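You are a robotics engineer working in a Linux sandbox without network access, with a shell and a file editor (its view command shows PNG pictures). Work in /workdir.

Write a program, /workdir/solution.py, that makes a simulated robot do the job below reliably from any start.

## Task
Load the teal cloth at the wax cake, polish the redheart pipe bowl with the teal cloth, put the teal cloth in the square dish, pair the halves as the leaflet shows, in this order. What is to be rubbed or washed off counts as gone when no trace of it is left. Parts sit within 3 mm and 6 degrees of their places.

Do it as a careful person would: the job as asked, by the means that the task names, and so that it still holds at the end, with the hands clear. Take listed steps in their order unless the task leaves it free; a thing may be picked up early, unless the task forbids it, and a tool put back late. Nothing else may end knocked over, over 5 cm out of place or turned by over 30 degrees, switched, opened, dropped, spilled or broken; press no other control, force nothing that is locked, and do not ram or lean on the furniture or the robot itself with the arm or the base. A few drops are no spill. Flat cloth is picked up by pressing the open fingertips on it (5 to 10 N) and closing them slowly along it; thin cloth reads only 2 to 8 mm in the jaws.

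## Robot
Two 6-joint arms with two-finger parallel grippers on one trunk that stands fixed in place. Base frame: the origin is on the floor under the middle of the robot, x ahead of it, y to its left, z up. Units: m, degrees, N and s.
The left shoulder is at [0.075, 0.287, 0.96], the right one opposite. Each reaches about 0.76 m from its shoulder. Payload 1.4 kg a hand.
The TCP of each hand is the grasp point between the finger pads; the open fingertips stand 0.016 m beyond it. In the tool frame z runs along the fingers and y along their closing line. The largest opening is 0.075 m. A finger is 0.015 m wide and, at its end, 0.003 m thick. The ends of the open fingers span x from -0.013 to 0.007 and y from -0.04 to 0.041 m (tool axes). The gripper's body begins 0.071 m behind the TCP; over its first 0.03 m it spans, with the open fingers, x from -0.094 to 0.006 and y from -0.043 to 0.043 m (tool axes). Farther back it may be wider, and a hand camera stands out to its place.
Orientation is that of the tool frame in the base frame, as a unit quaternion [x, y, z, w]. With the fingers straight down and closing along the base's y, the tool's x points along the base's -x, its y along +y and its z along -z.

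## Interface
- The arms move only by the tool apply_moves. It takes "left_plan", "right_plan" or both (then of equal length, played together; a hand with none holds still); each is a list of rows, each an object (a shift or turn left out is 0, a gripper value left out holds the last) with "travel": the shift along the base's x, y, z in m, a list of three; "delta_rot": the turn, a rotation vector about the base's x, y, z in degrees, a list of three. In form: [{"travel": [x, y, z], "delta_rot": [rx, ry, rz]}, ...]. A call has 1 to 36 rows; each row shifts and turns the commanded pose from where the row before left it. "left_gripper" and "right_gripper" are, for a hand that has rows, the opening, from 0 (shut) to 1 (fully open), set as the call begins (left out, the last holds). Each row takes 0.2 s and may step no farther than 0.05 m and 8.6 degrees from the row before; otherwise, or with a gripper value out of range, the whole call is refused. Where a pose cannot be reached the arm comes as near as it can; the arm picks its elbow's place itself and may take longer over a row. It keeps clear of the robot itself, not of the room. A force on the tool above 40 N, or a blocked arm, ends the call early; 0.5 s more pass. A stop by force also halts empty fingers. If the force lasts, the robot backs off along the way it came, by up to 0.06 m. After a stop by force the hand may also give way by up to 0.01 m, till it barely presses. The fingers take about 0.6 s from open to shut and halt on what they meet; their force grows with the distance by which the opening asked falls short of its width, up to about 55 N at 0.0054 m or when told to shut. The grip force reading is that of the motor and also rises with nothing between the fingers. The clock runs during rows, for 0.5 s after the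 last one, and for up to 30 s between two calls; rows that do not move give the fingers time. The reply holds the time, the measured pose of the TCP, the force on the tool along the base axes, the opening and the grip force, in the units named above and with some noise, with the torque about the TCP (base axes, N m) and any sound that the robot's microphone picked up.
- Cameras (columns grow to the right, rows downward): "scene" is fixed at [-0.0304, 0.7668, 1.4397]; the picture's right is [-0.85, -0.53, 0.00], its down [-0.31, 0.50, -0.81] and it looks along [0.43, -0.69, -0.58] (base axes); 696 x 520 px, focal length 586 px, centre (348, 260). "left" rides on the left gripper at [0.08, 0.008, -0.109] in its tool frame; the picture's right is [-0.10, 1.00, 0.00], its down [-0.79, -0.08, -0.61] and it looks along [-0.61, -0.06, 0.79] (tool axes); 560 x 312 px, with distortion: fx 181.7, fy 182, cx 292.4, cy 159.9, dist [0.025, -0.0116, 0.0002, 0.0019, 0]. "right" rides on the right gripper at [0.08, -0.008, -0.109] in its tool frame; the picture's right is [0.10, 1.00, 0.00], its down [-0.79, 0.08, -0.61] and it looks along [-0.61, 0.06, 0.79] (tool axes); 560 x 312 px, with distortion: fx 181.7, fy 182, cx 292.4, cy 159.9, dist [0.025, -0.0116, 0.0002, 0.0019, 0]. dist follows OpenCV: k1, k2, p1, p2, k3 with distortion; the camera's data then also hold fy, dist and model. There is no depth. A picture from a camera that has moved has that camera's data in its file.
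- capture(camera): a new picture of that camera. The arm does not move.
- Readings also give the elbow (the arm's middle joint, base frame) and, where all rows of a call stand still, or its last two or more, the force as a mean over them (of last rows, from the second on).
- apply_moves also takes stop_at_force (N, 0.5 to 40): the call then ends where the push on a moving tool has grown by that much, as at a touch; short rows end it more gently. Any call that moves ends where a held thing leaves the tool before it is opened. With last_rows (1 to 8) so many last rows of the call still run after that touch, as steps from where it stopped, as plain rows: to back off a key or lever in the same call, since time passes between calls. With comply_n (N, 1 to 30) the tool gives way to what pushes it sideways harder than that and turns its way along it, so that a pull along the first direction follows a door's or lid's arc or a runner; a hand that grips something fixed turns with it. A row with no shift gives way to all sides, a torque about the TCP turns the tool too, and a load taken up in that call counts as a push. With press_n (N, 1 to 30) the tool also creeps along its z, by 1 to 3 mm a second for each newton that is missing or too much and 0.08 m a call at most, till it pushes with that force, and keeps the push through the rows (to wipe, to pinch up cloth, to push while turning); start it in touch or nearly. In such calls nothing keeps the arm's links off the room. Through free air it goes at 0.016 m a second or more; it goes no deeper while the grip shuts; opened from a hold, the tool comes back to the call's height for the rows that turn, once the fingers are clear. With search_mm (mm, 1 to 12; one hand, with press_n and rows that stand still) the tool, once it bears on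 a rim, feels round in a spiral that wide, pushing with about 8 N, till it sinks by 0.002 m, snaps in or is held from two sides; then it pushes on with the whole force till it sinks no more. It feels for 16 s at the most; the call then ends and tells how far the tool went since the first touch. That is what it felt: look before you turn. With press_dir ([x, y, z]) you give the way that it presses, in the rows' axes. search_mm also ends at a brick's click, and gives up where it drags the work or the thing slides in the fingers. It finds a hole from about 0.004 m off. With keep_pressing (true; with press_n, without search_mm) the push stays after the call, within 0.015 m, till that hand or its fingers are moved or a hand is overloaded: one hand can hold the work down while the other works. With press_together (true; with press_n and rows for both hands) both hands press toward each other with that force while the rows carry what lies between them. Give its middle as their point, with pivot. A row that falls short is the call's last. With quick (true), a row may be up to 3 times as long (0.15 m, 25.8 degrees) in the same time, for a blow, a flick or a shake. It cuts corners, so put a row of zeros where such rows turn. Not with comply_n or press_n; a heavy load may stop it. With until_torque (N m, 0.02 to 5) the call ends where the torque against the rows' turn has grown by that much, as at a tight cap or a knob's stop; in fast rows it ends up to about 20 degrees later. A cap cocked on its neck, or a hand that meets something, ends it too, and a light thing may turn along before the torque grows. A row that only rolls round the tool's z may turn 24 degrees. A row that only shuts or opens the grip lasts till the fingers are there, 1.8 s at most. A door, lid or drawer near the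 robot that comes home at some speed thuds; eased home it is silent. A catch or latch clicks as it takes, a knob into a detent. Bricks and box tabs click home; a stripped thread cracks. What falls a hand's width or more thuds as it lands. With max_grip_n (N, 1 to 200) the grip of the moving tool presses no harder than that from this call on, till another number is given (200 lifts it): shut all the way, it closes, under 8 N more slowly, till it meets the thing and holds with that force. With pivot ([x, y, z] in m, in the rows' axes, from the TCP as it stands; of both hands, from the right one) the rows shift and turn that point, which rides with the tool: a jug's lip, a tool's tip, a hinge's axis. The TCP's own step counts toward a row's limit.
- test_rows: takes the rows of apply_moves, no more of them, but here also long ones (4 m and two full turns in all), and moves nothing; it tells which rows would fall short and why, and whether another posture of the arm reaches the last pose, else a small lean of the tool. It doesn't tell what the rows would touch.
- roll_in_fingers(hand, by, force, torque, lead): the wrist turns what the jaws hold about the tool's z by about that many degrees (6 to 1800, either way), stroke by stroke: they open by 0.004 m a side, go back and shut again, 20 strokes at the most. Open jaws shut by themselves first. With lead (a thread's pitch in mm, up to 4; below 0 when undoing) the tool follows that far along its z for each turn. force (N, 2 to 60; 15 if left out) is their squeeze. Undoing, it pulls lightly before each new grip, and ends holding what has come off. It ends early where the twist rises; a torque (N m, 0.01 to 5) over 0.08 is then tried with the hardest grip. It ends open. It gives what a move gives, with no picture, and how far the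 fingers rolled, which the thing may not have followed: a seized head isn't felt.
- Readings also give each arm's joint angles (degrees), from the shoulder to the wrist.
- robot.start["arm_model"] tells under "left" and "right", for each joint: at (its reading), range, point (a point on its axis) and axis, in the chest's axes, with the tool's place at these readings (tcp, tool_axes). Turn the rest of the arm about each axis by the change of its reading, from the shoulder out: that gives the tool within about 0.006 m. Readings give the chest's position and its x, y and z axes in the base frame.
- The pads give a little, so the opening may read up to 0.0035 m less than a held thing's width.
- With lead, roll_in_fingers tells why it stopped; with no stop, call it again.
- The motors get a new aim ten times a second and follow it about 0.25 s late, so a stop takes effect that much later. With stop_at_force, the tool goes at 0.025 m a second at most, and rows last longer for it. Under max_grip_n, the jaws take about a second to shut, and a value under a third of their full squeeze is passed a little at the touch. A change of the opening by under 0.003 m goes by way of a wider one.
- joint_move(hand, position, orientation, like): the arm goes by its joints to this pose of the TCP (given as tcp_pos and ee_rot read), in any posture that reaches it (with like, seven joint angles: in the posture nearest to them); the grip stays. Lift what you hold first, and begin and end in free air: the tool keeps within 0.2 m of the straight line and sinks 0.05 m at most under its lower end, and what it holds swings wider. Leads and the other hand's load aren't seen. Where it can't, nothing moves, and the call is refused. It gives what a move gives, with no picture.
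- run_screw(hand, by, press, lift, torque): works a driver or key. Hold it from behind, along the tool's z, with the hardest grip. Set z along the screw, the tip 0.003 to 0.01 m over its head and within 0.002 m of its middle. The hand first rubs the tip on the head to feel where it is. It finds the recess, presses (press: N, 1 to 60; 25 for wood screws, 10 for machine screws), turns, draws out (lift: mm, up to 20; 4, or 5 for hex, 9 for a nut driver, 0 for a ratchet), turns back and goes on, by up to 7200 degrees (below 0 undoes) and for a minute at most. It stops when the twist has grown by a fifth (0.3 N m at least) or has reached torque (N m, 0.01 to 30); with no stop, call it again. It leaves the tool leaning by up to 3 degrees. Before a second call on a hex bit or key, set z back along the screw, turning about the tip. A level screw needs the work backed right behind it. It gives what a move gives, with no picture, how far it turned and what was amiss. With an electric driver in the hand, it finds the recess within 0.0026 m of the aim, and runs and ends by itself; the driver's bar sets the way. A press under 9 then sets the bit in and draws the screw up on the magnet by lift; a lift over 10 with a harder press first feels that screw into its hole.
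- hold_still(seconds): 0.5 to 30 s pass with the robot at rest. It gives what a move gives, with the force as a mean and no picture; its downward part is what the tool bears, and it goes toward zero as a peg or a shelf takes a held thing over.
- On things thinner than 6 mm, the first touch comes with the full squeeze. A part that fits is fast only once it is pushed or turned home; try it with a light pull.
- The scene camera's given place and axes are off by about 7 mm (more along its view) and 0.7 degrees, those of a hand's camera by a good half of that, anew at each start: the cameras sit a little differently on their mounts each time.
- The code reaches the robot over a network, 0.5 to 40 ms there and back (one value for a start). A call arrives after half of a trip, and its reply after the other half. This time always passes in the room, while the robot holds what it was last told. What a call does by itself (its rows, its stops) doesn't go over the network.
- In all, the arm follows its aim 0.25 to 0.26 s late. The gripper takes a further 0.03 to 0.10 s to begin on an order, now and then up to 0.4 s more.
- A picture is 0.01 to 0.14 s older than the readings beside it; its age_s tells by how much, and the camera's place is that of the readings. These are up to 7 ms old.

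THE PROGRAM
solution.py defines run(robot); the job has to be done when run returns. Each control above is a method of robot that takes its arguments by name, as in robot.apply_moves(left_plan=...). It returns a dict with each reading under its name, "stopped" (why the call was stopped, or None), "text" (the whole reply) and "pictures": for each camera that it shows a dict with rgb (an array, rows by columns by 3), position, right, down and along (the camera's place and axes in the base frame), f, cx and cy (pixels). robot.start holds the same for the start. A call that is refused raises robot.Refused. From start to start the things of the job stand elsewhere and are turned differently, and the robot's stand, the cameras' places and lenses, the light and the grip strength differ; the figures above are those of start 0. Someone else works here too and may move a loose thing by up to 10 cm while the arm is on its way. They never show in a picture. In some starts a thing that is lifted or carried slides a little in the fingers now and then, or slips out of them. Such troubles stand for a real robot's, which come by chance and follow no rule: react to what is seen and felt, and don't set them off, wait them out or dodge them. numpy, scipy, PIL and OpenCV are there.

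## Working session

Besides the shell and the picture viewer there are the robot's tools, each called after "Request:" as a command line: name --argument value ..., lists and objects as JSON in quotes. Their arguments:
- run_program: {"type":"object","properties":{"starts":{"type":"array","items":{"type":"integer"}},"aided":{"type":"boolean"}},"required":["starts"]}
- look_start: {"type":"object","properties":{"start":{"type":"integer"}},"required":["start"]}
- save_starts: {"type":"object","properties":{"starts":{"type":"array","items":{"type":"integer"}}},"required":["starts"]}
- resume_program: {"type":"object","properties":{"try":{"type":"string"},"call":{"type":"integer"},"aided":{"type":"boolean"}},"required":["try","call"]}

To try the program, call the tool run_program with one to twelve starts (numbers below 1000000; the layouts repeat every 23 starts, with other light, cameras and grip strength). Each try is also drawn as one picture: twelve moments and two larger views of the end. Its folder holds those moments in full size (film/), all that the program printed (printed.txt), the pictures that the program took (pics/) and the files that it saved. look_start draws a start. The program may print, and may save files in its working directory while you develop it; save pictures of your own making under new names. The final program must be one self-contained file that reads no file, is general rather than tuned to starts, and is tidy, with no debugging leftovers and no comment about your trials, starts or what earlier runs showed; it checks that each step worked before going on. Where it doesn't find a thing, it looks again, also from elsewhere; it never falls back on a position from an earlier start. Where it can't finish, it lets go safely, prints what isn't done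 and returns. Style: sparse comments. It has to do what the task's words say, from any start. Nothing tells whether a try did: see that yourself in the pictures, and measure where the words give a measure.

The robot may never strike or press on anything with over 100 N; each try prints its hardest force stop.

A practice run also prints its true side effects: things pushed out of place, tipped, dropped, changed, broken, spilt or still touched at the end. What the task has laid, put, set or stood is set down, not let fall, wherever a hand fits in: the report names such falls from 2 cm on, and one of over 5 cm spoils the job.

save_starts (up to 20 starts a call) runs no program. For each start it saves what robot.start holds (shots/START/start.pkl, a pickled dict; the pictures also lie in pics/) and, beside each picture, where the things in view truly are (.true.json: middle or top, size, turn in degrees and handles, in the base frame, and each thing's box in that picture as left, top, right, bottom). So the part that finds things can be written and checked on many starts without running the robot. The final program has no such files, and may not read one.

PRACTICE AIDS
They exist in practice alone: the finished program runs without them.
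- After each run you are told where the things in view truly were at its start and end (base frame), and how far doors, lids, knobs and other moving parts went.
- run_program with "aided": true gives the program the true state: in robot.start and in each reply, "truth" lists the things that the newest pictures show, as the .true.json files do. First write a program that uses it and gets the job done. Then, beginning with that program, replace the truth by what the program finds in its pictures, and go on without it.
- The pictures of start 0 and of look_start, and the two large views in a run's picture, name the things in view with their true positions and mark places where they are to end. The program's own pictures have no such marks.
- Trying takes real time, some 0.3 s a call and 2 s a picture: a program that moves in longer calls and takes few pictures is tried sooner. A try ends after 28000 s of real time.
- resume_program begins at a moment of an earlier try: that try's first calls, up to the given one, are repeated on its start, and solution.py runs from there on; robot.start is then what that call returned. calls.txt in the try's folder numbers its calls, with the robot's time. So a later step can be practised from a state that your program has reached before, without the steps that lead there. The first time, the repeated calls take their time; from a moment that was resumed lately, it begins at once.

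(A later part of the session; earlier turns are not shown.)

```bash
cd /workdir && cat src/c_view.py
```

```text
from b_shapes import *


class View:
    """One picture with its camera model. T is the camera's pose in the base frame."""

    def __init__(self, picture):
        self.rgb = np.ascontiguousarray(picture['rgb'], np.float32)
        u, _, vt = np.linalg.svd(np.column_stack([picture['right'], picture['down'], picture['along']]))
        self.T = pose(u @ vt, picture['position'])
        self.f = np.array([picture['f'], picture.get('fy', picture['f'])])
        self.c = np.array([picture['cx'], picture['cy']]) - 0.5
        self.dist = np.asarray(picture.get('dist', np.zeros(5)), float)
        self.size = np.array(self.rgb.shape[1::-1])
        self.hidden = np.zeros(self.rgb.shape[:2], bool)

    def pixels(self, P):
        """Pixels of points given in the camera's frame."""
        k1, k2, p1, p2, _ = self.dist
        depth = np.maximum(P[..., 2], 1e-3)
        x, y = np.clip(P[..., 0] / depth, -2.2, 2.2), np.clip(P[..., 1] / depth, -2.2, 2.2)
        r2 = np.minimum(x * x + y * y, 3.6)
        k = 1 + k1 * r2 + k2 * r2 * r2
        return np.stack([x * k + 2 * p1 * x * y + p2 * (r2 + 2 * x * x),
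                         y * k + p1 * (r2 + 2 * y * y) + 2 * p2 * x * y], -1) * self.f + self.c

    def project(self, P):
        return self.pixels(apply(inv(self.T), P))

    def rays(self, uv):
        uv = np.asarray(uv, float)
        P = np.concatenate([(uv - self.c) / self.f, np.ones(uv.shape[:-1] + (1,))], -1)
        for _ in range(5):
            P[..., :2] += (uv - self.pixels(P)) / self.f
        return P

    def on_level(self, uv, z):
        d = self.rays(uv) @ self.T[:3, :3].T
        return self.T[:3, 3] + d * (z - self.T[2, 3]) / np.minimum(d[..., 2:], -1e-3)

    def shows(self, uv, border=3, unhidden=True):
        inside = ((uv > border) & (uv < self.size - 1 - border)).all(-1)
        u, v = np.moveaxis(np.clip(np.rint(uv), 0, self.size - 1).astype(int), -1, 0)
        return inside & ~(self.hidden[v, u] & unhidden)

    def sample(self, image, uv):
        flat = uv.reshape(len(uv), -1, 2).astype(np.float32)
        out = cv2.remap(image, flat, None, cv2.INTER_CUBIC, borderMode=cv2.BORDER_REPLICATE)
        return out.reshape(uv.shape[:-1] + image.shape[2:])

    def depth(self, P):
        return (P - self.T[:3, 3]) @ self.T[:3, 2]

    def cover(self, pieces, grow=0):
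        """The pixels that convex pieces, given by their corners, cover."""
        mask = np.zeros(self.hidden.shape, np.uint8)
        for P in pieces:
            if self.depth(P).max() > 0.02:
                hull = cv2.convexHull(np.rint(self.project(P) * 16).astype(np.int32))
                cv2.fillConvexPoly(mask, hull, 1, cv2.LINE_8, 4)
        return cv2.dilate(mask, cv2.getStructuringElement(cv2.MORPH_ELLIPSE, (2 * grow + 1,) * 2)) > 0

    def read_colours(self):
        """How much each pixel looks like each material, judged against the table's own colour."""
        log = np.log(cv2.GaussianBlur(self.rgb, (0, 0), 0.6) + 6)
        tint = np.dstack([log[..., 0] - log[..., 1], log[..., 2] - log[..., 1], log.mean(2)])
        uv = np.stack(np.meshgrid(np.arange(2, self.size[0], 5), np.arange(2, self.size[1], 5)), -1).reshape(-1, 2)
        x, y, _ = self.on_level(uv, TABLE).T
        samples = tint[uv[:, 1], uv[:, 0]]
        plain = self.shows(uv) & (norm(samples[:, :2]) < 0.3) & (samples[:, 2] > 4.1)
        near = plain & (x > 0.22) & (x < 0.7) & (y > -0.35) & (y < 0.5)
        samples = samples[near if near.sum() > 200 else plain if plain.any() else slice(None)]
        blueness = samples[:, 1] - samples[:, 0]
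        self.tint = tint - np.median(samples[blueness >= np.median(blueness)], 0).astype(np.float32)
        a, b, light = np.moveaxis(self.tint, -1, 0)
        hue, vivid = np.degrees(np.arctan2(b, a)), np.hypot(a, b)

        def hued(middle, width, least):
            return ramp(np.abs(wrap(hue - middle)), width + 8, width) * ramp(vivid, 0.55 * least, least)

        self.maps = {
            'table': ramp(vivid, 0.13, 0.07) * ramp(light, -1.1, -0.8),
            'wood': hued(-64, 14, 0.4),
            'pale': ramp(vivid, 0.36, 0.26) * ramp(0.55 * a - 0.83 * b, 0.05, 0.11) * ramp(light, -0.85, -0.6),
            'dark': ramp(light, -0.75, -1.15) * ramp(vivid, 0.45, 0.3),
            'purple': hued(34, 22, 0.33),
            'red': hued(-18, 16, 0.36),
            'teal': hued(180, 30, 0.4)}


class Body:
    """A shape at a pose, with the covariance of that pose and how well the last fit bore it out."""

    def __init__(self, shape, T, cov=None, material=None):
        self.shape, self.T, self.material = shape, T, material
        self.cov = spread(0.01, 0.01) if cov is None else cov
        self.seen, self.support, self.merit, self.trust = 0, 0., 0., 0.

    def moved(self, T=None, cov=None):
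        return Body(self.shape, self.T if T is None else T, self.cov if cov is None else cov, self.material)

    @property
    def middle(self):
        return apply(self.T, self.shape.middle)

    def pieces(self):
        return [apply(self.T, s.points) for s in self.shape.solids + self.shape.lumps]


def edge_points(view, body, blockers=()):
    """Visible points along a body's edges, with their pixels, their normals and the edge of each."""
    shape, T = body.shape, inv(view.T) @ body.T
    eye = inv(T)[:3, 3]
    A, B, n1, n2 = np.moveaxis(shape.edges, 1, 0)
    front1, front2 = ((eye - A) * n1).sum(1) > 0, ((eye - A) * n2).sum(1) > 0
    length = norm(view.pixels(apply(T, A)) - view.pixels(apply(T, B)))
    trim = np.where(shape.is_mark & (length < 9), 0, 1.5)
    count = np.where(front1 | front2, np.clip(np.rint((length - 2 * trim) / 2), 1, 60), 0).astype(int)
    edge = np.repeat(np.arange(len(A)), count)
    s = (np.arange(len(edge)) - np.repeat(np.cumsum(count) - count, count) + 0.5) / count[edge]
    s = 0.5 + (s - 0.5) * np.maximum(1 - 2 * trim / np.maximum(length, 1e-3), 0)[edge]
    X = A[edge] + s[:, None] * (B - A)[edge]
    P = apply(T, X)
    uv = view.pixels(P)
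    along = view.pixels(apply(T, X + 1e-3 * (B - A)[edge])) - uv
    along /= norm(along)[:, None] + 1e-12
    keep = view.shows(uv) & (P[:, 2] > 0.02)
    for solid in shape.lumps:
        keep &= ~solid.hides(eye, X)
    for solid in shape.solids if len(shape.solids) > 1 else ():
        keep &= ~solid.hides(eye, X, -2e-4)
    for other in blockers:
        if other is not body:
            back = inv(other.T) @ body.T
            for solid in other.shape.solids + other.shape.lumps:
                keep &= ~solid.hides(apply(back, eye), apply(back, X), -2e-4)
    rim = (front1 != front2)[edge]
    X, uv, along, edge, rim = X[keep], uv[keep], along[keep], edge[keep], rim[keep]
    i, j = cKDTree(uv).query_pairs(2.4, output_type='ndarray').T
    clash = (edge[i] != edge[j]) & (np.abs((along[i] * along[j]).sum(1)) > 0.93)
    keep = ~np.isin(np.arange(len(uv)), np.r_[i[clash], j[clash]]) | rim | (trim == 0)[edge]
    return X[keep], uv[keep], np.column_stack([-along[:, 1], along[:, 0]])[keep], edge[keep]


def find_steps(view, uv, normal, edge, reach):
    """Offset along each normal to the colour step nearby, and that step's strength."""
    t = np.arange(-np.ceil(reach) - 3, np.ceil(reach) + 3.01, 0.5)
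    along = np.column_stack([normal[:, 1], -normal[:, 0]])
    grid = uv[:, None, None] + t[:, None, None] * normal[:, None, None] + np.array([-0.6, 0.6])[:, None] * along[:, None, None]
    profile = view.sample(view.rgb, grid).mean(2)
    index = np.arange(len(uv))
    for step in (-1, 1):
        mate = np.clip(index + step, 0, len(uv) - 1)
        profile = 0.7 * profile + 0.3 * profile[np.where(edge[mate] == edge, mate, index)]
    g = norm(ndimage.gaussian_filter1d(profile, 1.3, axis=1, order=1, mode='nearest')) * 2
    contrast = g * 10 / np.sqrt(profile.mean(2).clip(0) + 15)
    peak = np.zeros(g.shape, bool)
    peak[:, 1:-1] = (g[:, 1:-1] >= g[:, :-2]) & (g[:, 1:-1] > g[:, 2:])
    score = np.where(peak & (np.abs(t) <= reach), contrast / (contrast + 12) * np.exp(-0.5 * (t / reach) ** 2), 0)
    k = np.clip(score.argmax(1), 1, len(t) - 2)
    a, b, c = g[index, k - 1], g[index, k], g[index, k + 1]
    offset = t[k] + 0.25 * np.clip((c - a) / np.maximum(2 * b - a - c, 1e-6), -1, 1)
    return offset, np.where(score.max(1) > 0, contrast[index, k], 0)


def match(view, body, blockers, reach):
    X, uv, normal, edge = edge_points(view, body, blockers)
    if len(X) < 3:
        return X[:0], uv[:0], normal[:0], edge[:0], np.zeros(0)
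    offset, strength = find_steps(view, uv, normal, edge, reach)
    return X, uv + offset[:, None] * normal, normal, edge, strength ** 2 / (strength ** 2 + 36)


def pulls(view, body, X, target, normal):
    """Pixel misses along the normals, and how they change as the points move."""
    P = apply(body.T, X)
    uv = view.project(P + 1e-5 * np.eye(4, 3, -1)[:, None])
    return P, ((target - uv[0]) * normal).sum(1), ((uv[1:] - uv[0]) * normal).sum(2).T * 1e5


def lever(P, g, T):
    return np.hstack([g, np.radians(np.cross(P - T[:3, 3], g))])


def fit(view, bodies, sway=None, blockers=(), reaches=(4, 2.5, 2), expected=()):
    """Moves the bodies, and the camera within its covariance sway, until their edges lie on the picture's."""
    camera = Body(None, view.T, sway)
    movers = [camera] + list(bodies)
    first = list(expected) + [m.T for m in movers[len(expected):]]
    prior = block_diag(*[inv(m.cov) for m in movers])
    for reach in reaches:
        found = [match(view, b, blockers, reach) for b in bodies]
        for scale in (reach * 0.7, reach * 0.5, reach * 0.4):
            H = prior.copy()
            drive = prior @ np.concatenate([between(m.T, T) for m, T in zip(movers, first)])
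            for k, (body, (X, target, normal, edge, trust)) in enumerate(zip(bodies, found), 1):
                body.seen, body.support = len(X), 0.
                if len(X):
                    P, miss, g = pulls(view, body, X, target, normal)
                    w = trust / (1 + (miss / scale) ** 2) ** 2
                    body.support = (trust / (1 + (miss / 0.9) ** 4)).mean()
                    w /= 0.4 ** 2 + np.bincount(edge, w)[edge] * 0.15 ** 2
                    J = np.hstack([-lever(P, g, view.T), lever(P, g, body.T)])
                    at = np.r_[0:6, 6 * k:6 * k + 6]
                    H[np.ix_(at, at)] += J.T @ (J * w[:, None])
                    drive[at] += J.T @ (w * miss)
            cov = inv(H)
            for m, d in zip(movers, (cov @ drive).reshape(-1, 6)):
                m.T = nudged(m.T, d)
            view.T = camera.T
    for k, m in enumerate(movers):
        m.cov = cov[6 * k:6 * k + 6, 6 * k:6 * k + 6]
    return camera.cov


def home_in(view, probes, cov, seed=0):
    """Moves the camera, within its covariance, until points with weights lie on the images given with them."""
    rng = np.random.default_rng(seed)
    images = [np.where(view.hidden, 0.4, image).astype(np.float32) for image, _, _ in probes]
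    P, weight = np.vstack([p[1] for p in probes]), np.concatenate([p[2] for p in probes])
    layer = np.concatenate([np.full(len(p[1]), k) for k, p in enumerate(probes)])
    mean, scatter, stiffness = np.zeros(6), cov, inv(cov)
    for step, blur in enumerate((4, 3, 2.5, 2, 1.5, 1.5, 1, 1, 1, 1)):
        stack = np.pad([cv2.GaussianBlur(i, (0, 0), blur) for i in images], ((0, 0), (1, 1), (1, 1)), constant_values=0.4)
        d = rng.multivariate_normal(mean, scatter, 1500 if step < 2 else 400)
        uv = np.clip(np.rint(view.pixels(apply(inv(nudged(view.T, d)), P))) + 1, 0, view.size + 1).astype(int)
        score = stack[layer, uv[..., 1], uv[..., 0]] @ weight / np.abs(weight).sum() - 0.0015 * (d @ stiffness * d).sum(1)
        best = d[np.argsort(-score)[:35]]
        mean, scatter = best.mean(0), 1.3 * np.cov(best.T) + 0.15 * scatter
    view.T = nudged(view.T, mean)
```

```bash
cd /workdir && cat src/e_world.py
```

```text
from d_arms import *

FLAT = spread((1, 1, 0.02), (0.02, 0.02, 0.8))
PARTS = [f'{wood} {kind}' for kind in ('bowl', 'stem') for wood in WOODS]


def describe(name):
    words = name.split()
    return SHAPES[words[-1]], WOODS.get(words[0], 'wood')


def likeness(view, body, blockers=()):
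    """Shares of the body's outline that are in view, that have its colour, and of its surroundings that do not."""
    if view.depth(body.middle) < 0.04:
        return 0., 0., 0.
    pieces, others = body.pieces(), [b for b in blockers if b is not body]
    uv = view.project(np.vstack(pieces))
    if any(b.shape is SHAPES['rack'] and off_rack(b, body) == 0 for b in others):
        pieces = [np.maximum(P, (-9, -9, TABLE + RACK_TOP)) for P in pieces]
    nearer = [p for b in others if b.shape is not SHAPES['rack'] and b.middle[2] > body.middle[2] - 0.012
              and view.depth(b.middle) < view.depth(body.middle) for p in b.pieces()]
    alike = [p for b in others if b.material == body.material for p in b.pieces()]
    shown = ~view.hidden & ~view.cover(nearer, 1)
    whole = cv2.erode(view.cover(pieces[:1]).astype(np.uint8), np.ones((2, 2))) > 0
    inside, around = whole & shown, view.cover(pieces, 4) & ~view.cover(pieces + alike, 1) & shown
    if inside.sum() < 12:
        return 0., 0., 0.
    image = view.maps[body.material]
    return (inside.sum() / whole.sum() * view.shows(uv, -1, False).mean(), image[inside].mean(),
            1 - image[around].sum() / (around.sum() + 10))


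def off_rack(rack, body):
    return norm(np.maximum(np.abs(apply(inv(rack.T), body.middle)[:2] + (0.005, 0)) - (0.042, 0.165), 0))


def merit(view, body, blockers=(), expected=False):
    """From 0 to 1, how surely the picture shows the body as fitted. Where it was expected, good edges are enough."""
    shown, fill, apart = likeness(view, body, blockers)
    colour = max(ramp(fill, 0.25, 0.8) * ramp(apart, 0.2, 0.85), expected * 0.85 * ramp(body.support, 0.5, 0.72))
    return body.support * colour * ramp(shown, 0.15, 0.6) * (body.seen > 12)


def vantage(view, body):
    """How fit a view is to judge a thing: near enough, and not too flat."""
    sight = view.T[:3, 3] - body.middle
    return ramp(norm(sight), 0.68, 0.3) * ramp(sight[2] / norm(sight), 0.1, 0.36) * (view.depth(body.middle) > 0.04)


def snugness(view, part, rack):
    """How well a held part fits by its cross edges, which alone move when it slides in the fingers."""
    X, target, normal, _, trust = match(view, part, (), 1.8)
    across = np.abs(normal[:, 1]) > 0.7
    if across.sum() < 5:
        return 0.
    _, fill, apart = likeness(view, part, [rack])
    miss = pulls(view, part, X, target, normal)[1]
    return (trust / (1 + (miss / 1.1) ** 4))[across].mean() * (1 + ramp(fill, 0.4, 0.85)) * (1 + ramp(apart, 0.5, 0.9)) / 4


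def slide(view, body, image, reach):
    """Shifts a body over the table to where its outline covers most of its colour, and gives that score."""
    uv = view.project(apply(body.T, body.shape.points))
    low = np.floor(uv.min(0)).astype(int) - 3
    size = np.ceil(uv.max(0)).astype(int) + 4 - low
    if size.max() > 220:
        return -1.
    inside = np.zeros(size[::-1], np.uint8)
    cv2.fillConvexPoly(inside, cv2.convexHull(np.rint((uv - low) * 16).astype(np.int32)), 255, cv2.LINE_AA, 4)
    inside = cv2.erode(inside, np.ones((2, 2)), anchor=(0, 0)).astype(np.float32) / 255
    template = 1.5 * inside - 0.5 * cv2.dilate(inside, np.ones((5, 5)))
    patch = cv2.warpAffine(image, np.float32([[1, 0, reach - low[0]], [0, 1, reach - low[1]]]), tuple((size + 2 * reach).tolist()))
    _, score, _, at = cv2.minMaxLoc(cv2.matchTemplate(patch, template, cv2.TM_CCORR))
    middle = body.middle
    body.T = shift(*(view.on_level(view.project(middle) + np.array(at) - reach, middle[2]) - middle)) @ body.T
    return score


def locate(view, name, seed, blockers, rest=np.eye(4)):
    """The best fit of a thing that lies on the table near a pixel, turned any way."""
    shape, material = describe(name)
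    taken = view.hidden | view.cover([p for b in blockers for p in b.pieces()])
    image = np.where(taken, -0.05, view.maps[material] - 0.45).astype(np.float32)
    middle = apply(rest, shape.middle)
    at = view.on_level(seed, TABLE + middle[2])
    reach = int(np.clip(0.014 * view.f[0] / max(view.depth(at), 0.05), 4, 22))
    bodies = [Body(shape, on_table(*at[:2], yaw) @ shift(*-middle[:2]) @ rest, 36 * FLAT, material) for yaw in range(0, 360, 10)]
    scores = np.array([slide(view, b, image, reach) for b in bodies])
    peaks = np.flatnonzero((scores >= np.roll(scores, 1)) & (scores >= np.roll(scores, -1)) & (scores > 0.6 * scores.max()))
    peaks = peaks[np.argsort(-scores[peaks])[:3]]
    best = None
    for k in sorted(set(peaks) | set((peaks[:2] + 18) % 36)):
        body = bodies[k]
        slide(view, body, image, 3)
        fit(view, [body], None, blockers, (3, 2, 1.6))
        body.merit = merit(view, body, blockers) * (ramp(likeness(view, body, blockers)[2], 0.6, 0.85) if name == 'wax' else 1)
        if best is None or body.merit > best.merit:
            best = body
    return best


def find_rack(view, sway):
    """The rack is a long strip of wood with a rail along its far side."""
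    shape, first = SHAPES['rack'], view.T
    image = np.pad(cv2.GaussianBlur(np.where(view.hidden, 0.4, view.maps['wood']).astype(np.float32), (0, 0), 2), 1)
    weight = np.repeat([1., -1.], [len(shape.probes), len(shape.around)])
    grid = np.stack(np.meshgrid(np.arange(0.4, 0.78, 0.012), np.arange(-0.35, 0.42, 0.012), np.arange(-24, 25, 4)), -1).reshape(-1, 3)
    scores = []
    for some in np.array_split(grid, 20):
        uv = view.project(apply(on_table(*some.T), np.vstack([shape.probes, shape.around])))
        u, v = np.moveaxis(np.clip(np.rint(uv) + 1, 0, view.size + 1).astype(int), -1, 0)
        scores.append(image[v, u] @ weight)
    fits = []
    for place in grid[np.argsort(-np.concatenate(scores))[:8]]:
        view.T, rack = first, Body(shape, on_table(*place), 900 * FLAT, 'wood')
        fit(view, [rack], sway, (), (6, 4, 3, 2, 1.6))
        rack.merit = rack.support * ramp(rack.seen, 60, 200) * ramp(likeness(view, rack)[1], 0.2, 0.55)
        fits.append(rack)
    view.T = first
    return max(fits, key=lambda b: b.merit)


class Things(dict):
    def __missing__(self, name):
        raise Trouble(f'the {name} is lost from sight')


class World:
    """What is known about the things on the table, kept up to date from the hand cameras."""
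    CELLS = np.stack(np.meshgrid(np.arange(0.15, 0.9, 0.01), np.arange(-0.6, 0.75, 0.01), TABLE), -1).reshape(-1, 3)

    def __init__(self, robot):
        self.robot, self.calibration, self.arms = robot, Calibration(), []
        self.arms += [Arm(robot, name, self.calibration, self.arms) for name in SIDE]
        self.left, self.right = self.arms
        self.rack = Body(SHAPES['rack'], on_table(0.6, 0.05), material='wood')
        self.things, self.last_seen, self.mishaps = Things(), {}, []
        self.bare, self.covered = np.zeros((2, len(self.CELLS)))

    def other(self, arm):
        return self.right if arm is self.left else self.left

    def bodies(self):
        return [self.rack] + list(self.things.values())

    def picture(self, arm):
        return View(self.robot.capture(camera=arm.name)['pictures'][arm.name])

    def find_mount(self, arm):
        """Finds the camera's place on the hand from the outline of the open fingers."""
        view = self.picture(arm)
        edges = hand_outline(arm.gap, arm.side)
        on = np.vstack([edges[:, 0] + s * (edges[:, 1] - edges[:, 0]) for s in (0.1, 0.3, 0.5, 0.7, 0.9)])
        out = np.tile(edges[:, 2], (5, 1)) * 0.0015
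        dark = ramp(np.log(view.rgb.max(2) + 6), 4.7, 4.1)
        hand = Body(Shape([], [[a, b, (1, 0, 0), (1, 0, 0)] for a, b, _ in edges]), np.eye(4))
        for seed in range(4):
            view.T = arm.mount
            home_in(view, [(dark, np.vstack([on - out, on + out]), np.repeat([1., -1.], len(on)))], spread(4.5, 0.2), seed)
            fit(view, [hand], spread(5, 0.25), (), (4, 3, 2, 2), [arm.mount])
            if hand.support > 0.8:
                arm.mount = view.T
                return True
        return False

    def hide_arm(self, view, arm):
        links = np.array(chain(arm.side, arm.q)[1])
        balls = [(*(a + s * (b - a)), 0.05) for a, b in zip(links, links[1:]) for s in np.linspace(0, 1, 7)]
        hand = hand_balls(arm.gap, arm.side)
        balls = np.vstack([balls, np.column_stack([apply(arm.T, hand[:, :3]), hand[:, 3] + 0.006])])
        corners = np.vstack([ring(1.1, 8), ring(1.1, 8)[:, [0, 2, 1]], ring(1.1, 8)[:, [2, 0, 1]]])
        view.hidden |= view.cover([b[:3] + b[3] * corners for b in balls if view.depth(b[:3]) > b[3] + 0.02])

    def overview(self, picture):
        """The rack as the scene camera shows it past the arms."""
        view = View(picture)
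        for arm in self.arms:
            self.hide_arm(view, arm)
        view.read_colours()
        return find_rack(view, spread(7, 0.6))

    def look(self, arm, focus=()):
        """Takes a picture, and corrects the hand's pose and the things by it. Those in focus may have moved."""
        view = self.picture(arm)
        self.calibration.advance(arm.side, arm.q)
        expected, sway, _ = self.calibration.expect(arm.side, arm.q, arm.mount)
        view.T = expected
        view.hidden = view.cover([apply(arm.T, piece) for piece in hand_pieces(arm.gap)], 2)
        self.hide_arm(view, self.other(arm))
        view.read_colours()
        view.hidden |= cv2.dilate((view.maps['teal'] > 0.6).astype(np.uint8), np.ones((3, 3))) > 0
        if arm.held and arm.held.shape.solids:
            if arm.held.name in focus:
                self.check_held(view, arm)
            view.hidden |= view.cover(arm.held.moved(arm.T @ arm.held.T).pieces(), 3)
        view.fresh = set()
        doubt = np.sqrt(np.trace(sway[:3, :3])) / 0.2 * view.f[0] + np.radians(np.sqrt(np.trace(sway[3:, 3:]))) * view.f[0]
        best = (0., expected, {}, None)
        for attempt in range(8 if doubt > 14 else 3):
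            view.T = expected
            if doubt > 7 or attempt:
                self.align(view, sway * 1.5 + spread(2, 0.5), attempt)
            best = max(best, self.fit_all(view, expected, sway, focus), key=lambda fitted: fitted[0] + 0.03 * (fitted is best))
            if best[0] > 0.78 or attempt and best[0] > 0.7:
                break
        view.score, view.T, fits, cov = best
        if view.score > (0.65 if doubt > 10 else 0.4):
            self.calibration.learn(arm.side, arm.q, arm.mount, view.T, cov)
        else:
            view.T, fits = expected, {}
        view.rack = fits.pop('rack', None) is not None
        view.sure = doubt < 14 or view.rack
        if view.sure:
            self.review(view, fits, focus)
        snap(self, view, arm)  # dev
        return view

    def in_view(self, view, body):
        P = apply(body.T, body.shape.probes)
        return (view.shows(view.project(P)) & (view.depth(P) > 0.04)).mean()

    def align(self, view, cov, seed):
        shape = self.rack.shape
        probes = [(view.maps['wood'], apply(self.rack.T, np.vstack([shape.probes, shape.around])),
                   np.repeat([1., -1.], [len(shape.probes), len(shape.around)]))]
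        probes += [(view.maps[b.material], apply(b.T, b.shape.probes), np.full(len(b.shape.probes), 0.5))
                   for b in self.things.values() if b.shape.solids and self.in_view(view, b) > 0.5]
        home_in(view, probes, cov, seed)

    def fit_all(self, view, expected, sway, focus):
        """Fits the camera and the things in view, and again without those that disagree."""
        start, known = view.T, dict(self.things, rack=self.rack)
        weights = {n: len(edge_points(view, b, known.values())[0]) for n, b in known.items()
                   if b.shape.solids and self.in_view(view, b) > (0.1 if n == 'rack' else 0.25)}
        weights = {n: w * (1 if n == 'rack' else known[n].trust) for n, w in weights.items() if w > (60 if n == 'rack' else 20)}
        names = list(weights)
        for _ in range(3):
            view.T = start
            fits = {n: self.rack.moved() if n == 'rack' else self.things[n].moved(cov=self.looseness(n, n in focus)) for n in names}
            blockers = [b for n, b in [('rack', self.rack), *self.things.items()] if n not in fits] + list(fits.values())
            cov = fit(view, list(fits.values()), sway, blockers, (4, 2.5, 1.8), [expected])
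            for n, b in fits.items():
                b.merit = b.support * (b.seen > 60) if n == 'rack' else merit(view, b, blockers, True)
            agree = [n for n, b in fits.items() if b.merit > (0.6 if n == 'rack' else 0.45)]
            if agree == names:
                break
            names = agree
        surprise = between(expected, view.T) @ inv(sway) @ between(expected, view.T)
        score = sum(weights[n] * fits[n].support for n in names) / (sum(weights.values()) + 1e-6) * ramp(surprise, 150, 50)
        return score, view.T, {n: fits[n] for n in names}, cov

    def looseness(self, name, doubted):
        body = self.things[name]
        if body.middle[2] > TABLE + 0.021:
            return spread(1.5, 2) if doubted else spread(0.3, 0.5)
        return body.cov + FLAT * (16 if doubted else 1.5)

    def review(self, view, fits, focus):
        """Keeps what fitted, and searches the picture for things that are unknown or have gone from their place."""
        for name, body in list(self.things.items()):
            if name in fits:
                fits[name].trust = max(body.trust, fits[name].merit * vantage(view, body))
                self.things[name] = fits[name]
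                view.fresh.add(name)
            elif body.shape.solids and vantage(view, body) > 0.5:
                shown, fill, _ = likeness(view, body, self.bodies())
                if shown > 0.6:
                    body.trust *= 0.3 if fill < 0.4 else 0.8
        held = [a.held.name for a in self.arms if a.held]
        doubted = {n for n in focus if n not in fits or fits[n].merit < 0.75}
        doubted |= {n for n in ['wax'] + PARTS if n not in self.things or self.things[n].trust < 0.65}
        for material in WOODS.values():
            kinds = [n for n in ['wax'] + PARTS if describe(n)[1] == material and n not in held]
            if doubted & set(kinds):
                self.search(view, material, kinds, doubted)
        if 'cloth' not in held:
            self.find_cloth(view)
        if 'dish' in doubted or 'dish' not in self.things or self.things['dish'].trust < 0.65:
            self.find_dish(view)
        self.note_bare(view)
        self.last_seen.update({name: self.things[name].middle for name in view.fresh & set(self.things)})

    def blobs(self, view, material, sure):
        """Patches of a material on the table that no known thing explains, each with its size against a bowl's."""
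        free = ~view.hidden & ~view.cover([p for b in sure for p in b.pieces()], 2)
        mask = cv2.morphologyEx(((view.maps[material] > 0.5) & free).astype(np.uint8), cv2.MORPH_OPEN, np.ones((3, 3)))
        count, labels, stats, centres = cv2.connectedComponentsWithStats(mask)
        for k in range(1, count):
            at = view.on_level(centres[k], TABLE + 0.012)
            usual = Body(SHAPES['bowl'], on_table(*at[:2], 45))
            if stats[k, 4] > 25 and 0.17 < at[0] < 0.88 and -0.58 < at[1] < 0.62 and vantage(view, usual) > 0.2:
                blob = (labels == k).astype(np.uint8)
                around = (cv2.dilate(blob, np.ones((11, 11))) > cv2.dilate(blob, np.ones((5, 5)))) & free
                if around.sum() > 10 and view.maps['table'][around].mean() > 0.4:
                    yield centres[k], stats[k, 4] / max(view.cover(usual.pieces()).sum(), 1)

    def search(self, view, material, kinds, doubted):
        sure = [self.rack] + [b for n, b in self.things.items() if n not in doubted and b.trust > 0.5]
        for seed, size in self.blobs(view, material, sure):
            found = {n: locate(view, n, seed, sure) for n in kinds if (1.2 < size < 5 if n == 'wax' else 0.2 < size < 1.9)}
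            found = {n: b for n, b in found.items() if b and b.merit > 0.5 and off_rack(self.rack, b) > 0.005}
            if not found:
                continue
            name = max(found, key=lambda n: found[n].merit + 0.05 * (n in doubted))
            body = found[name]
            body.trust = body.merit * vantage(view, body)
            rivals = {n: b for n, b in self.things.items() if n == name or b.shape.solids and norm((b.middle - body.middle)[:2]) < 0.024}
            if all(body.merit > b.merit + 0.03 if n in view.fresh else body.trust > b.trust for n, b in rivals.items()):
                for n in rivals:
                    del self.things[n]
                self.things[name] = body
                view.fresh = view.fresh - set(rivals) | {name}

    def from_above(self, view, image, height, step=0.002):
        """The picture laid flat on a level, and the place of each of its cells."""
        P = np.stack(np.meshgrid(np.arange(0.13, 0.72, step), np.arange(-0.56, 0.45, step), TABLE + height), -1)[:, :, 0]
        uv = view.project(P)
        shown = view.shows(uv) & (view.depth(P) > 0.04) & (norm(P - view.T[:3, 3]) < 0.5)
        return view.sample(image, uv), shown, P

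    def find_cloth(self, view):
        known = self.things.get('cloth')
        if known:
            uv = view.project(apply(known.T, known.shape.probes))
            bare = view.shows(uv) & (view.depth(known.middle) > 0.05) & (view.sample(view.maps['table'], uv) > 0.5)
            known.trust *= 0.3 if bare.mean() > 0.6 else 1
        teal, shown, P = self.from_above(view, view.maps['teal'], 0.004)
        count, labels, stats, _ = cv2.connectedComponentsWithStats((teal > 0.5).astype(np.uint8))
        if count > 1 and 300 < stats[1:, 4].max() < 4000:
            blob = labels == 1 + stats[1:, 4].argmax()
            (x, y), size, angle = cv2.minAreaRect(P[blob][:, :2].astype(np.float32))
            edge = ndimage.binary_dilation(blob, iterations=9) & ~ndimage.binary_dilation(blob, iterations=5)
            cloth = Body(SHAPES['cloth'], on_table(x, y, angle + 90 * (size[0] > size[1])), material='teal')
            cloth.patch, cloth.trust = P[blob], shown[edge].mean() * ramp(norm(cloth.middle - view.T[:3, 3]), 0.7, 0.35)
            if known is None or cloth.trust > min(0.8, known.trust):
                self.things['cloth'] = cloth
                view.fresh.add('cloth')

    def find_dish(self, view):
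        """The dish is a bright rim of known size: all four sides must stand out from the table."""
        known = self.things.get('dish')
        if known and self.in_view(view, known) > 0.3:
            dish = known.moved(cov=16 * FLAT)
            fit(view, [dish], None, (), (4, 3, 2))
            if dish.support > 0.7 and dish.seen > 30 and known.trust > 0.6:
                dish.trust, self.things['dish'] = known.trust, dish
                view.fresh.add('dish')
                return
            known.trust *= 0.4 if dish.support < 0.35 and dish.seen > 40 else 1
        light, shown, P = self.from_above(view, np.ascontiguousarray(view.tint[..., 2]), 0.016)
        plain, _, _ = self.from_above(view, ramp(norm(view.tint[..., :2]), 0.2, 0.12), 0.016)
        teal, _, _ = self.from_above(view, view.maps['teal'], 0.016)
        plain = cv2.blur(np.maximum(plain * shown, cv2.dilate(teal, np.ones((5, 5)))), (35, 35))
        step = [cv2.GaussianBlur(cv2.Sobel(light, cv2.CV_32F, 1 - k, k) / 8, (0, 0), 1.) * shown for k in (0, 1)]
        best, place = 0., None
        for yaw in range(0, 180, 5):
            R, sides = rz(yaw)[:2, :2], []
            for out, half, span in (((1, 0), 31, 19), ((-1, 0), 31, 19), ((0, 1), 26, 24), ((0, -1), 26, 24)):
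                n = R @ out
                kernel = np.zeros((81, 81), np.float32)
                ends = [tuple(np.rint(40 + n * half + s * span * np.array([-n[1], n[0]])).astype(int).tolist()) for s in (1, -1)]
                cv2.line(kernel, *ends, 1.)
                fall = np.clip(-(step[0] * np.float32(n[0]) + step[1] * np.float32(n[1])), -0.06, 0.06)
                sides.append(cv2.dilate(cv2.filter2D(fall, -1, kernel / kernel.sum()), np.ones((3, 3))))
            score = (np.min(sides, 0) + np.mean(sides, 0)) / 0.12 * ramp(plain, 0.6, 0.85)
            if score.max() > best:
                best, place = score.max(), on_table(*P.reshape(-1, 3)[score.argmax(), :2], yaw)
        if best > 0.35:
            dish = Body(SHAPES['dish'], place, 16 * FLAT)
            fit(view, [dish], None, (), (3, 2))
            dish.merit = dish.trust = dish.support * ramp(best, 0.2, 0.6)
            if dish.trust > 0.4 and (known is None or dish.trust > min(known.trust, 0.6)):
                self.things['dish'] = dish
                view.fresh.add('dish')

    def note_bare(self, view):
        """Counts, for each patch of the table, the pictures that show it bare and those that show something unknown."""
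        uv = view.project(self.CELLS)
        u, v = np.clip(np.rint(uv), 0, view.size - 1).astype(int).T
        known = view.cover([p for b in self.bodies() for p in b.pieces()], 3)
        shown = view.shows(uv) & ~known[v, u] & (view.depth(self.CELLS) > 0.04) & (norm(self.CELLS - view.T[:3, 3]) < 0.55)
        table = view.maps['table'][v, u] > 0.3
        self.bare += shown & table
        self.covered += shown & ~table

    def check_held(self, view, arm):
        """Keeps the part's pose in the fingers unless the picture clearly shows that it has slid."""
        held, R = arm.held, block_diag(arm.T[:3, :3], arm.T[:3, :3])

        def refit(T, mm, deg, reaches):
            part = held.moved(T, R @ spread((mm, 0.3, mm), (0.5, deg, 0.5)) @ R.T)
            fit(view, [part], None, (), reaches)
            part.merit = snugness(view, part, self.rack)
            return part

        part = refit(arm.T @ held.T, 0.4, 0.4, (2, 1.6))
        if part.merit < 0.6:
            slid = [refit(shift(z=-drop / 1000) @ arm.T @ pose(ry(pitch)) @ held.T, 1.5, 2, (3, 2))
                    for drop in (-3, 0, 3, 6, 9, 13, 18) for pitch in (0, -10, 10, -22, 22)]
            other = max(slid, key=lambda b: b.merit - 8 * norm(b.middle - part.middle) - 0.005 * norm(between(b.T, part.T)[3:]))
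            if other.merit > 1.5 * part.merit + 0.07:
                trace('SLID', between(held.T, inv(arm.T) @ other.T), part.merit, other.merit)  # dev
                held.T = inv(arm.T) @ other.T

    def home(self, name):
        wood, kind = name.split()
        return self.rack.T @ POCKETS[wood] @ (SEAT if kind == 'stem' else np.eye(4))

    def examine(self, view, name):
        """Fits a part that should be in the rack, lying flat on its seat or askew. Tells whether it is in its place."""
        home, others = self.home(name), [self.rack] + [b for n, b in self.things.items() if n != name]
        R = block_diag(home[:3, :3], home[:3, :3])

        def refit(x, y, z, pitch, cov, doubt):
            part = Body(describe(name)[0], home @ pose(ry(pitch), np.array([x, y, z]) / 1000), R @ cov @ R.T, describe(name)[1])
            fit(view, [part], None, others, (3, 2, 1.6))
            part.merit = merit(view, part, others, True)
            return part.merit - doubt, part

        if 'stem' in name:
            flat, shifts = spread((2, 1.5, 0.25), (0.3, 0.3, 2.5)), ((-5, 0), (-10, 0), (0, 4), (0, -4))
            askew = [(x, y, z, pitch) for y in (-3, 0, 3) for x, z, pitch in ((3, 6, -8), (8, 7, -14), (14, 9, -15))]
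        else:
            flat, shifts = spread((0.7, 0.7, 0.3), (0.4, 0.4, 1.2)), ()
            askew = [(x, y, z, pitch) for y in (-3, 0, 3) for x, z, pitch in ((-4, 3, 6), (-10, 3.5, 7), (0, 5, 0))]
        fits = [refit(0, 0, 0, 0, flat, 0)]
        if fits[0][0] < 0.8:
            fits += [refit(x, y, 0, 0, flat, 0.06) for x, y in shifts] + [refit(*a, spread(2, 4), 0.12) for a in askew]
        part = max(fits, key=lambda f: f[0])[1]
        off = between(np.eye(4), inv(home) @ part.T)
        trace('examine', name, off, part.merit, fits[0][0], true(name))  # dev
        if part.merit < 0.5:
            return False
        part.trust, self.things[name] = max(part.merit, 0.7), part
        return norm(np.r_[min(off[0], off[0] / 2), off[1:3]]) < 0.0026 and norm(off[3:]) < 5
```

```bash
cd /workdir && cat src/f_plan.py
```

```text
from e_world import *

PAD = np.array([(0.007, 0, -0.05), (0.007, 0, 0.016), (-0.008, 0, 0.016), (-0.013, 0, 0.01), (-0.03, 0, -0.012)])
PICK_GAP, RACK_GAP, DIP = 0.052, 0.038, 6
LEAFLET = (shift(0.07) @ pose(ry(18)) @ shift(0.02, 0, 0.14), np.array([0.02, 0.2, 0.14]))
PLATFORM = (shift(0, 0, 0.84), np.array([0.19, 0.5, 0.1]))


Grasp = namedtuple('Grasp', 'T gap width cost')
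Leg = namedtuple('Leg', 'arm grasp place last cost')


def grasp(kind, azimuth, tilt, back=0., up=0., aside=0., gap=PICK_GAP, on_studs=False):
    """The tool's pose on a part: low on its sides and as near its middle as the studs allow, or on its ends or studs."""
    R = aim(azimuth, tilt)
    edge = np.vstack([np.linspace(a, b, 25) for a, b in zip(PAD, PAD[1:])]) @ R.T
    z = (0.0035 if kind == 'stem' else 0.009) + up - edge[:, 2].min()
    cost = 250 * back + 250 * up + 0.05 * max(-tilt, 0) + 150 * (PICK_GAP - gap)
    if azimuth % 180:
        return Grasp(pose(R, (0, -(R @ (0, 0, 0.009))[1] - back * R[1, 2], z)), gap + LENGTH - WIDTH - 0.004, LENGTH, cost + 2)
    if on_studs:
        return Grasp(pose(R, STUD[kind] - R @ (0.002, 0, 0.011) + (0, aside, 0.001)), gap + 0.008, WIDTH + 0.008, cost + 8)
    places = np.arange(-0.05, 0.02, 0.0005)
    free = norm(edge + np.outer(places, (1, 0, 0))[:, None] + (0, 0, z) - STUD[kind]).min(1) > STUD_RADIUS + 0.003
    x = min(places[free.argmin() - 1] - 0.001, -(R @ TIP)[0])
    return Grasp(pose(R, (x - back, aside, z)), gap, WIDTH, cost)


def plain_grasps(kind):
    return [grasp(kind, a, t) for a in (0, 180) for t in (-12, -4, 4, 12, 20, 27, 33, 38, 42, 45, 48, 50, 52)]


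def awkward_grasps(kind):
    """For parts that lie far out or close beside something."""
    ways = [dict(back=b, up=u) for b in (0, 0.006, 0.012) for u in (0, 0.004, 0.009) if kind == 'bowl' or b < 0.01 and u < 0.005]
    ways += [dict(on_studs=True)]
    openings = [{}, dict(gap=0.04)] + [dict(gap=0.038, aside=y) for y in (-0.0035, 0.0035)]
    return [grasp(kind, a, t, **way, **opening) for a in ((0, 180, 90, -90) if kind == 'bowl' else (0, 180))
            for t in (4, 20, 27, 33, 38, 42, 45, 48, 51, 54, 56, 58) for way in ways for opening in openings]


GRASPS = {kind: (plain_grasps(kind), awkward_grasps(kind)) for kind in STUD}


def tips_at(R, point):
    return pose(R, point) @ shift(*-TIP)


def box_distance(P, T, half):
    return norm(np.maximum(np.abs(apply(inv(T), P)) - half, 0))


class Planner:
    """Chooses hands and grasps, and places on the table where a part is put down to be taken anew."""

    def __init__(self, world, skip=()):
        self.world = world
        bodies = [world.rack] + [b for n, b in world.things.items() if n not in skip]
        self.boxes = [(b.T @ T, half) for b in bodies for T, half in b.shape.boxes] + [PLATFORM]
        self.foreign = cKDTree(np.vstack([world.CELLS[world.covered > world.bare, :2], [(9, 9)]]))

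    def crowding(self, T, balls):
        """A cost that grows as the hand nears things; those only guessed at are never ruled out."""
        P, radius = apply(T, balls[..., :3]), balls[..., 3]
        height = P[..., 2] - radius - TABLE
        sure = np.where(radius > 0.01, 2.5 * height, 1.)
        guessed = box_distance(P, self.world.rack.T @ LEAFLET[0], LEAFLET[1]) - radius
        low = (height < 0.065) | (P[..., 0] < 0.23)
        sure[low] = np.minimum(sure[low], np.min([box_distance(P[low], *b) for b in self.boxes], 0) - radius[low])
        low = height < 0.04
        beside = self.foreign.query(P[low][:, :2], distance_upper_bound=0.06)[0] - radius[low]
        guessed[low] = np.minimum(guessed[low], np.maximum(beside, height[low] - 0.028))
        sure, guessed = sure.min(-1), guessed.min(-1)
        return np.where(sure > -0.0015, 7 * ramp(sure, 0.014, 0) ** 2 + 12 * ramp(sure, 0.004, -0.0015)
                        + 16 * ramp(guessed, 0.01, -0.012) ** 2, np.inf)

    def cost(self, arm, T, gaps):
        """The cost of tool poses, each with its opening."""
        room = joint_room(arm.joints(T))
        cost, fine = np.full(room.shape, np.inf), room > 0
        if fine.any():
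            gaps, index = np.unique(np.broadcast_to(gaps, room.shape)[fine], return_inverse=True)
            balls = np.array([hand_balls(gap, arm.side) for gap in gaps])[index]
            cost[fine] = 5 * ramp(room[fine], 22, 0) ** 2 + self.crowding(T[fine], balls)
        return cost

    def costs(self, grasps, places, gap=None):
        """For each place of a part, the cost of each hand with each grasp."""
        T = np.reshape(places, (-1, 1, 4, 4)) @ np.array([g.T for g in grasps])
        return np.hstack([self.cost(arm, T, gap or [g.gap for g in grasps]) + (np.inf if arm.held else 0) for arm in self.world.arms])

    def pick_costs(self, grasps, start):
        """As costs, but shy of the poses that have failed before."""
        T, cost = start @ np.array([g.T for g in grasps]), self.costs(grasps, start).reshape(2, -1)
        for arm, failed in self.world.mishaps:
            apart = between(T, failed)
            cost[self.world.arms.index(arm)] += 6 * ramp(norm(apart[:, :3]), 0.015, 0.005) * ramp(norm(apart[:, 3:]), 9, 2)
        return cost + [g.cost for g in grasps]

    def free_room(self, P):
        """How far points on the table lie from anything but bare table."""
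        world = self.world
        unknown = cKDTree(world.CELLS[world.covered >= world.bare, :2])
        return np.min([box_distance(P, *b) for b in self.boxes] + [unknown.query(P[:, :2])[0] + 0.015], 0)

    def spots(self, count=14):
        P = self.world.CELLS
        P = P[(P[:, 0] > 0.265) & (P[:, 0] < 0.54) & (P[:, 1] > -0.36) & (P[:, 1] < 0.42)]
        room = self.free_room(P)
        worth, chosen = np.where(room > 0.04, np.minimum(room, 0.075) - 0.06 * np.abs(P[:, 1]), -1), []
        while len(chosen) < count and worth.max() > 0:
            chosen.append(worth.argmax())
            worth[norm(P - P[chosen[-1]]) < 0.055] = -1
        return P[chosen], 3 * ramp(room[chosen], 0.07, 0.04)

    def staging(self):
        P, cost = self.spots()
        yaws = np.arange(0, 360, 15)
        return on_table(P[:, :1], P[:, 1:2], yaws).reshape(-1, 4, 4), np.repeat(cost, len(yaws))

    def route(self, kind, start, goals, goal_costs):
        """The first leg of the cheapest way to any goal, which goal_costs prices for given grasps."""
        grasps, awkward = GRASPS[kind]
        cost = self.pick_costs(awkward, start).min(0)
        grasps = grasps + [awkward[k] for k in np.argsort(cost)[:14] if np.isfinite(cost[k])]
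        leg = 10 + np.tile([g.cost for g in grasps], 2)
        first = 10 + self.pick_costs(grasps, start).ravel()
        places, table = goals, goal_costs(grasps)
        ahead = table.min(0)
        if (first + ahead).min() > 20 + ahead.min():
            stages, extra = self.staging()
            middle, places = self.costs(grasps, stages), np.concatenate([goals, stages])
            for _ in range(3):
                table = np.vstack([table[:len(goals)], middle + (extra + (middle + leg + ahead).min(1))[:, None]])
                ahead = table.min(0)
        k = (first + ahead).argmin()
        best = table[:, k].argmin()
        return Leg(self.world.arms[k // len(grasps)], grasps[k % len(grasps)], places[best], best < len(goals), (first + ahead)[k])

    def route_home(self, kind, start, home):
        """A stem may come down slightly nose-up where the arm is too short otherwise."""
        def prices(grasps):
            if kind == 'stem':
                costs = [self.costs(grasps, home @ pose(ry(-a), (0, 0, 0.0004 * a)), RACK_GAP) + 0.8 * a for a in (0, 3, 6, 9)]
            else:
                costs = [np.maximum(*[self.costs(grasps, home @ T, RACK_GAP) for T in (np.eye(4), pose(ry(DIP), (-0.004, 0, 0.006)))])]
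            return np.where(np.tile([g.width == WIDTH for g in grasps], 2), np.min(costs, 0), np.inf)
        return self.route(kind, start, home[None], prices)

    def drag(self, part, grasps):
        """A hand, its pose with the shut tips on top of a part, and a shift that brings the part nearer to a grasp."""
        solid, corners = part.shape.solids[0], np.vstack(part.pieces())
        ways = np.vstack([ring(length, 16) for length in (0.03, 0.055, 0.08)])
        swept = corners + np.linspace(0, 1, 9)[:, None, None, None] * ways[:, None]
        room = np.min([box_distance(swept, *b) for b in self.boxes], 0).min(-1)
        ways = ways[(room[1:] > np.minimum(room[0], 0.007)).all(0)]
        if not len(ways):
            raise Trouble('a part is hemmed in')
        reach = np.min([norm((part.middle + ways)[:, :2] - (0.06, 0.3 * side)) for side in (1, -1)], 0)
        worth = np.minimum(self.costs(grasps, pose(p=ways) @ part.T).min(1), 20) + 100 * np.maximum(reach, 0.62) + 30 * norm(ways)
        worth += 150 * (corners[:, 2].max() - TABLE - 0.02) * np.abs(ways @ part.T[:3, 1]) / norm(ways)

        along = np.array([-0.017, 0.004, 0.012] if len(part.shape.edges) > 12 else [-0.013, -0.006, 0.002, 0.01])
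        points = apply(part.T, part.shape.middle + np.outer(along, (1, 0, 0)))
        planes = solid.planes @ inv(part.T)
        planes = planes[planes[:, 2] > 0.2]
        points[:, 2] = (-(points[:, :2] @ planes[:, :2].T + planes[:, 3]) / planes[:, 2]).min(1)
        veer, tilt, roll = np.meshgrid((-20, -8, 0, 8, 20), (10, 25, 38, 46, 52, 57, 62, 67), np.arange(-105, 106, 15))
        options = []
        for arm in (arm for arm in self.world.arms if not arm.held):
            azimuth = np.degrees(np.arctan2(part.middle[1] - 0.3 * arm.side, part.middle[0] - 0.06))
            R = (aim(azimuth + veer, tilt) @ rz(roll)).reshape(-1, 3, 3)
            T = tips_at(R, points[:, None] + 0.003 * UP).reshape(-1, 4, 4)
            balls = hand_balls(0, arm.side)[8:]
            own = (solid.distance(apply(inv(part.T) @ T, balls[:, :3])) - balls[:, 3]).min(1)
            cost = self.cost(arm, T, 0) + 20 * ramp(own, 0.002, -0.002) + np.outer(1 + 0 * along, 0.03 * np.abs(roll) + 0.05 * tilt).ravel()
            cost += 100 * norm(apply(T, [TIP])[:, 0, :2] - part.middle[:2])
            for k in np.argsort(cost)[:8]:
                total = cost[k] + worth + np.maximum(*[self.cost(arm, pose(p=s * ways) @ T[k], 0) for s in (0.5, 1)])
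                options.append((total.min(), arm, inv(part.T) @ T[k], ways[total.argmin()]))
        best = min(options, key=lambda option: option[0])
        if not np.isfinite(best[0]):
            raise Trouble('a part is out of reach')
        return best[1:]
```

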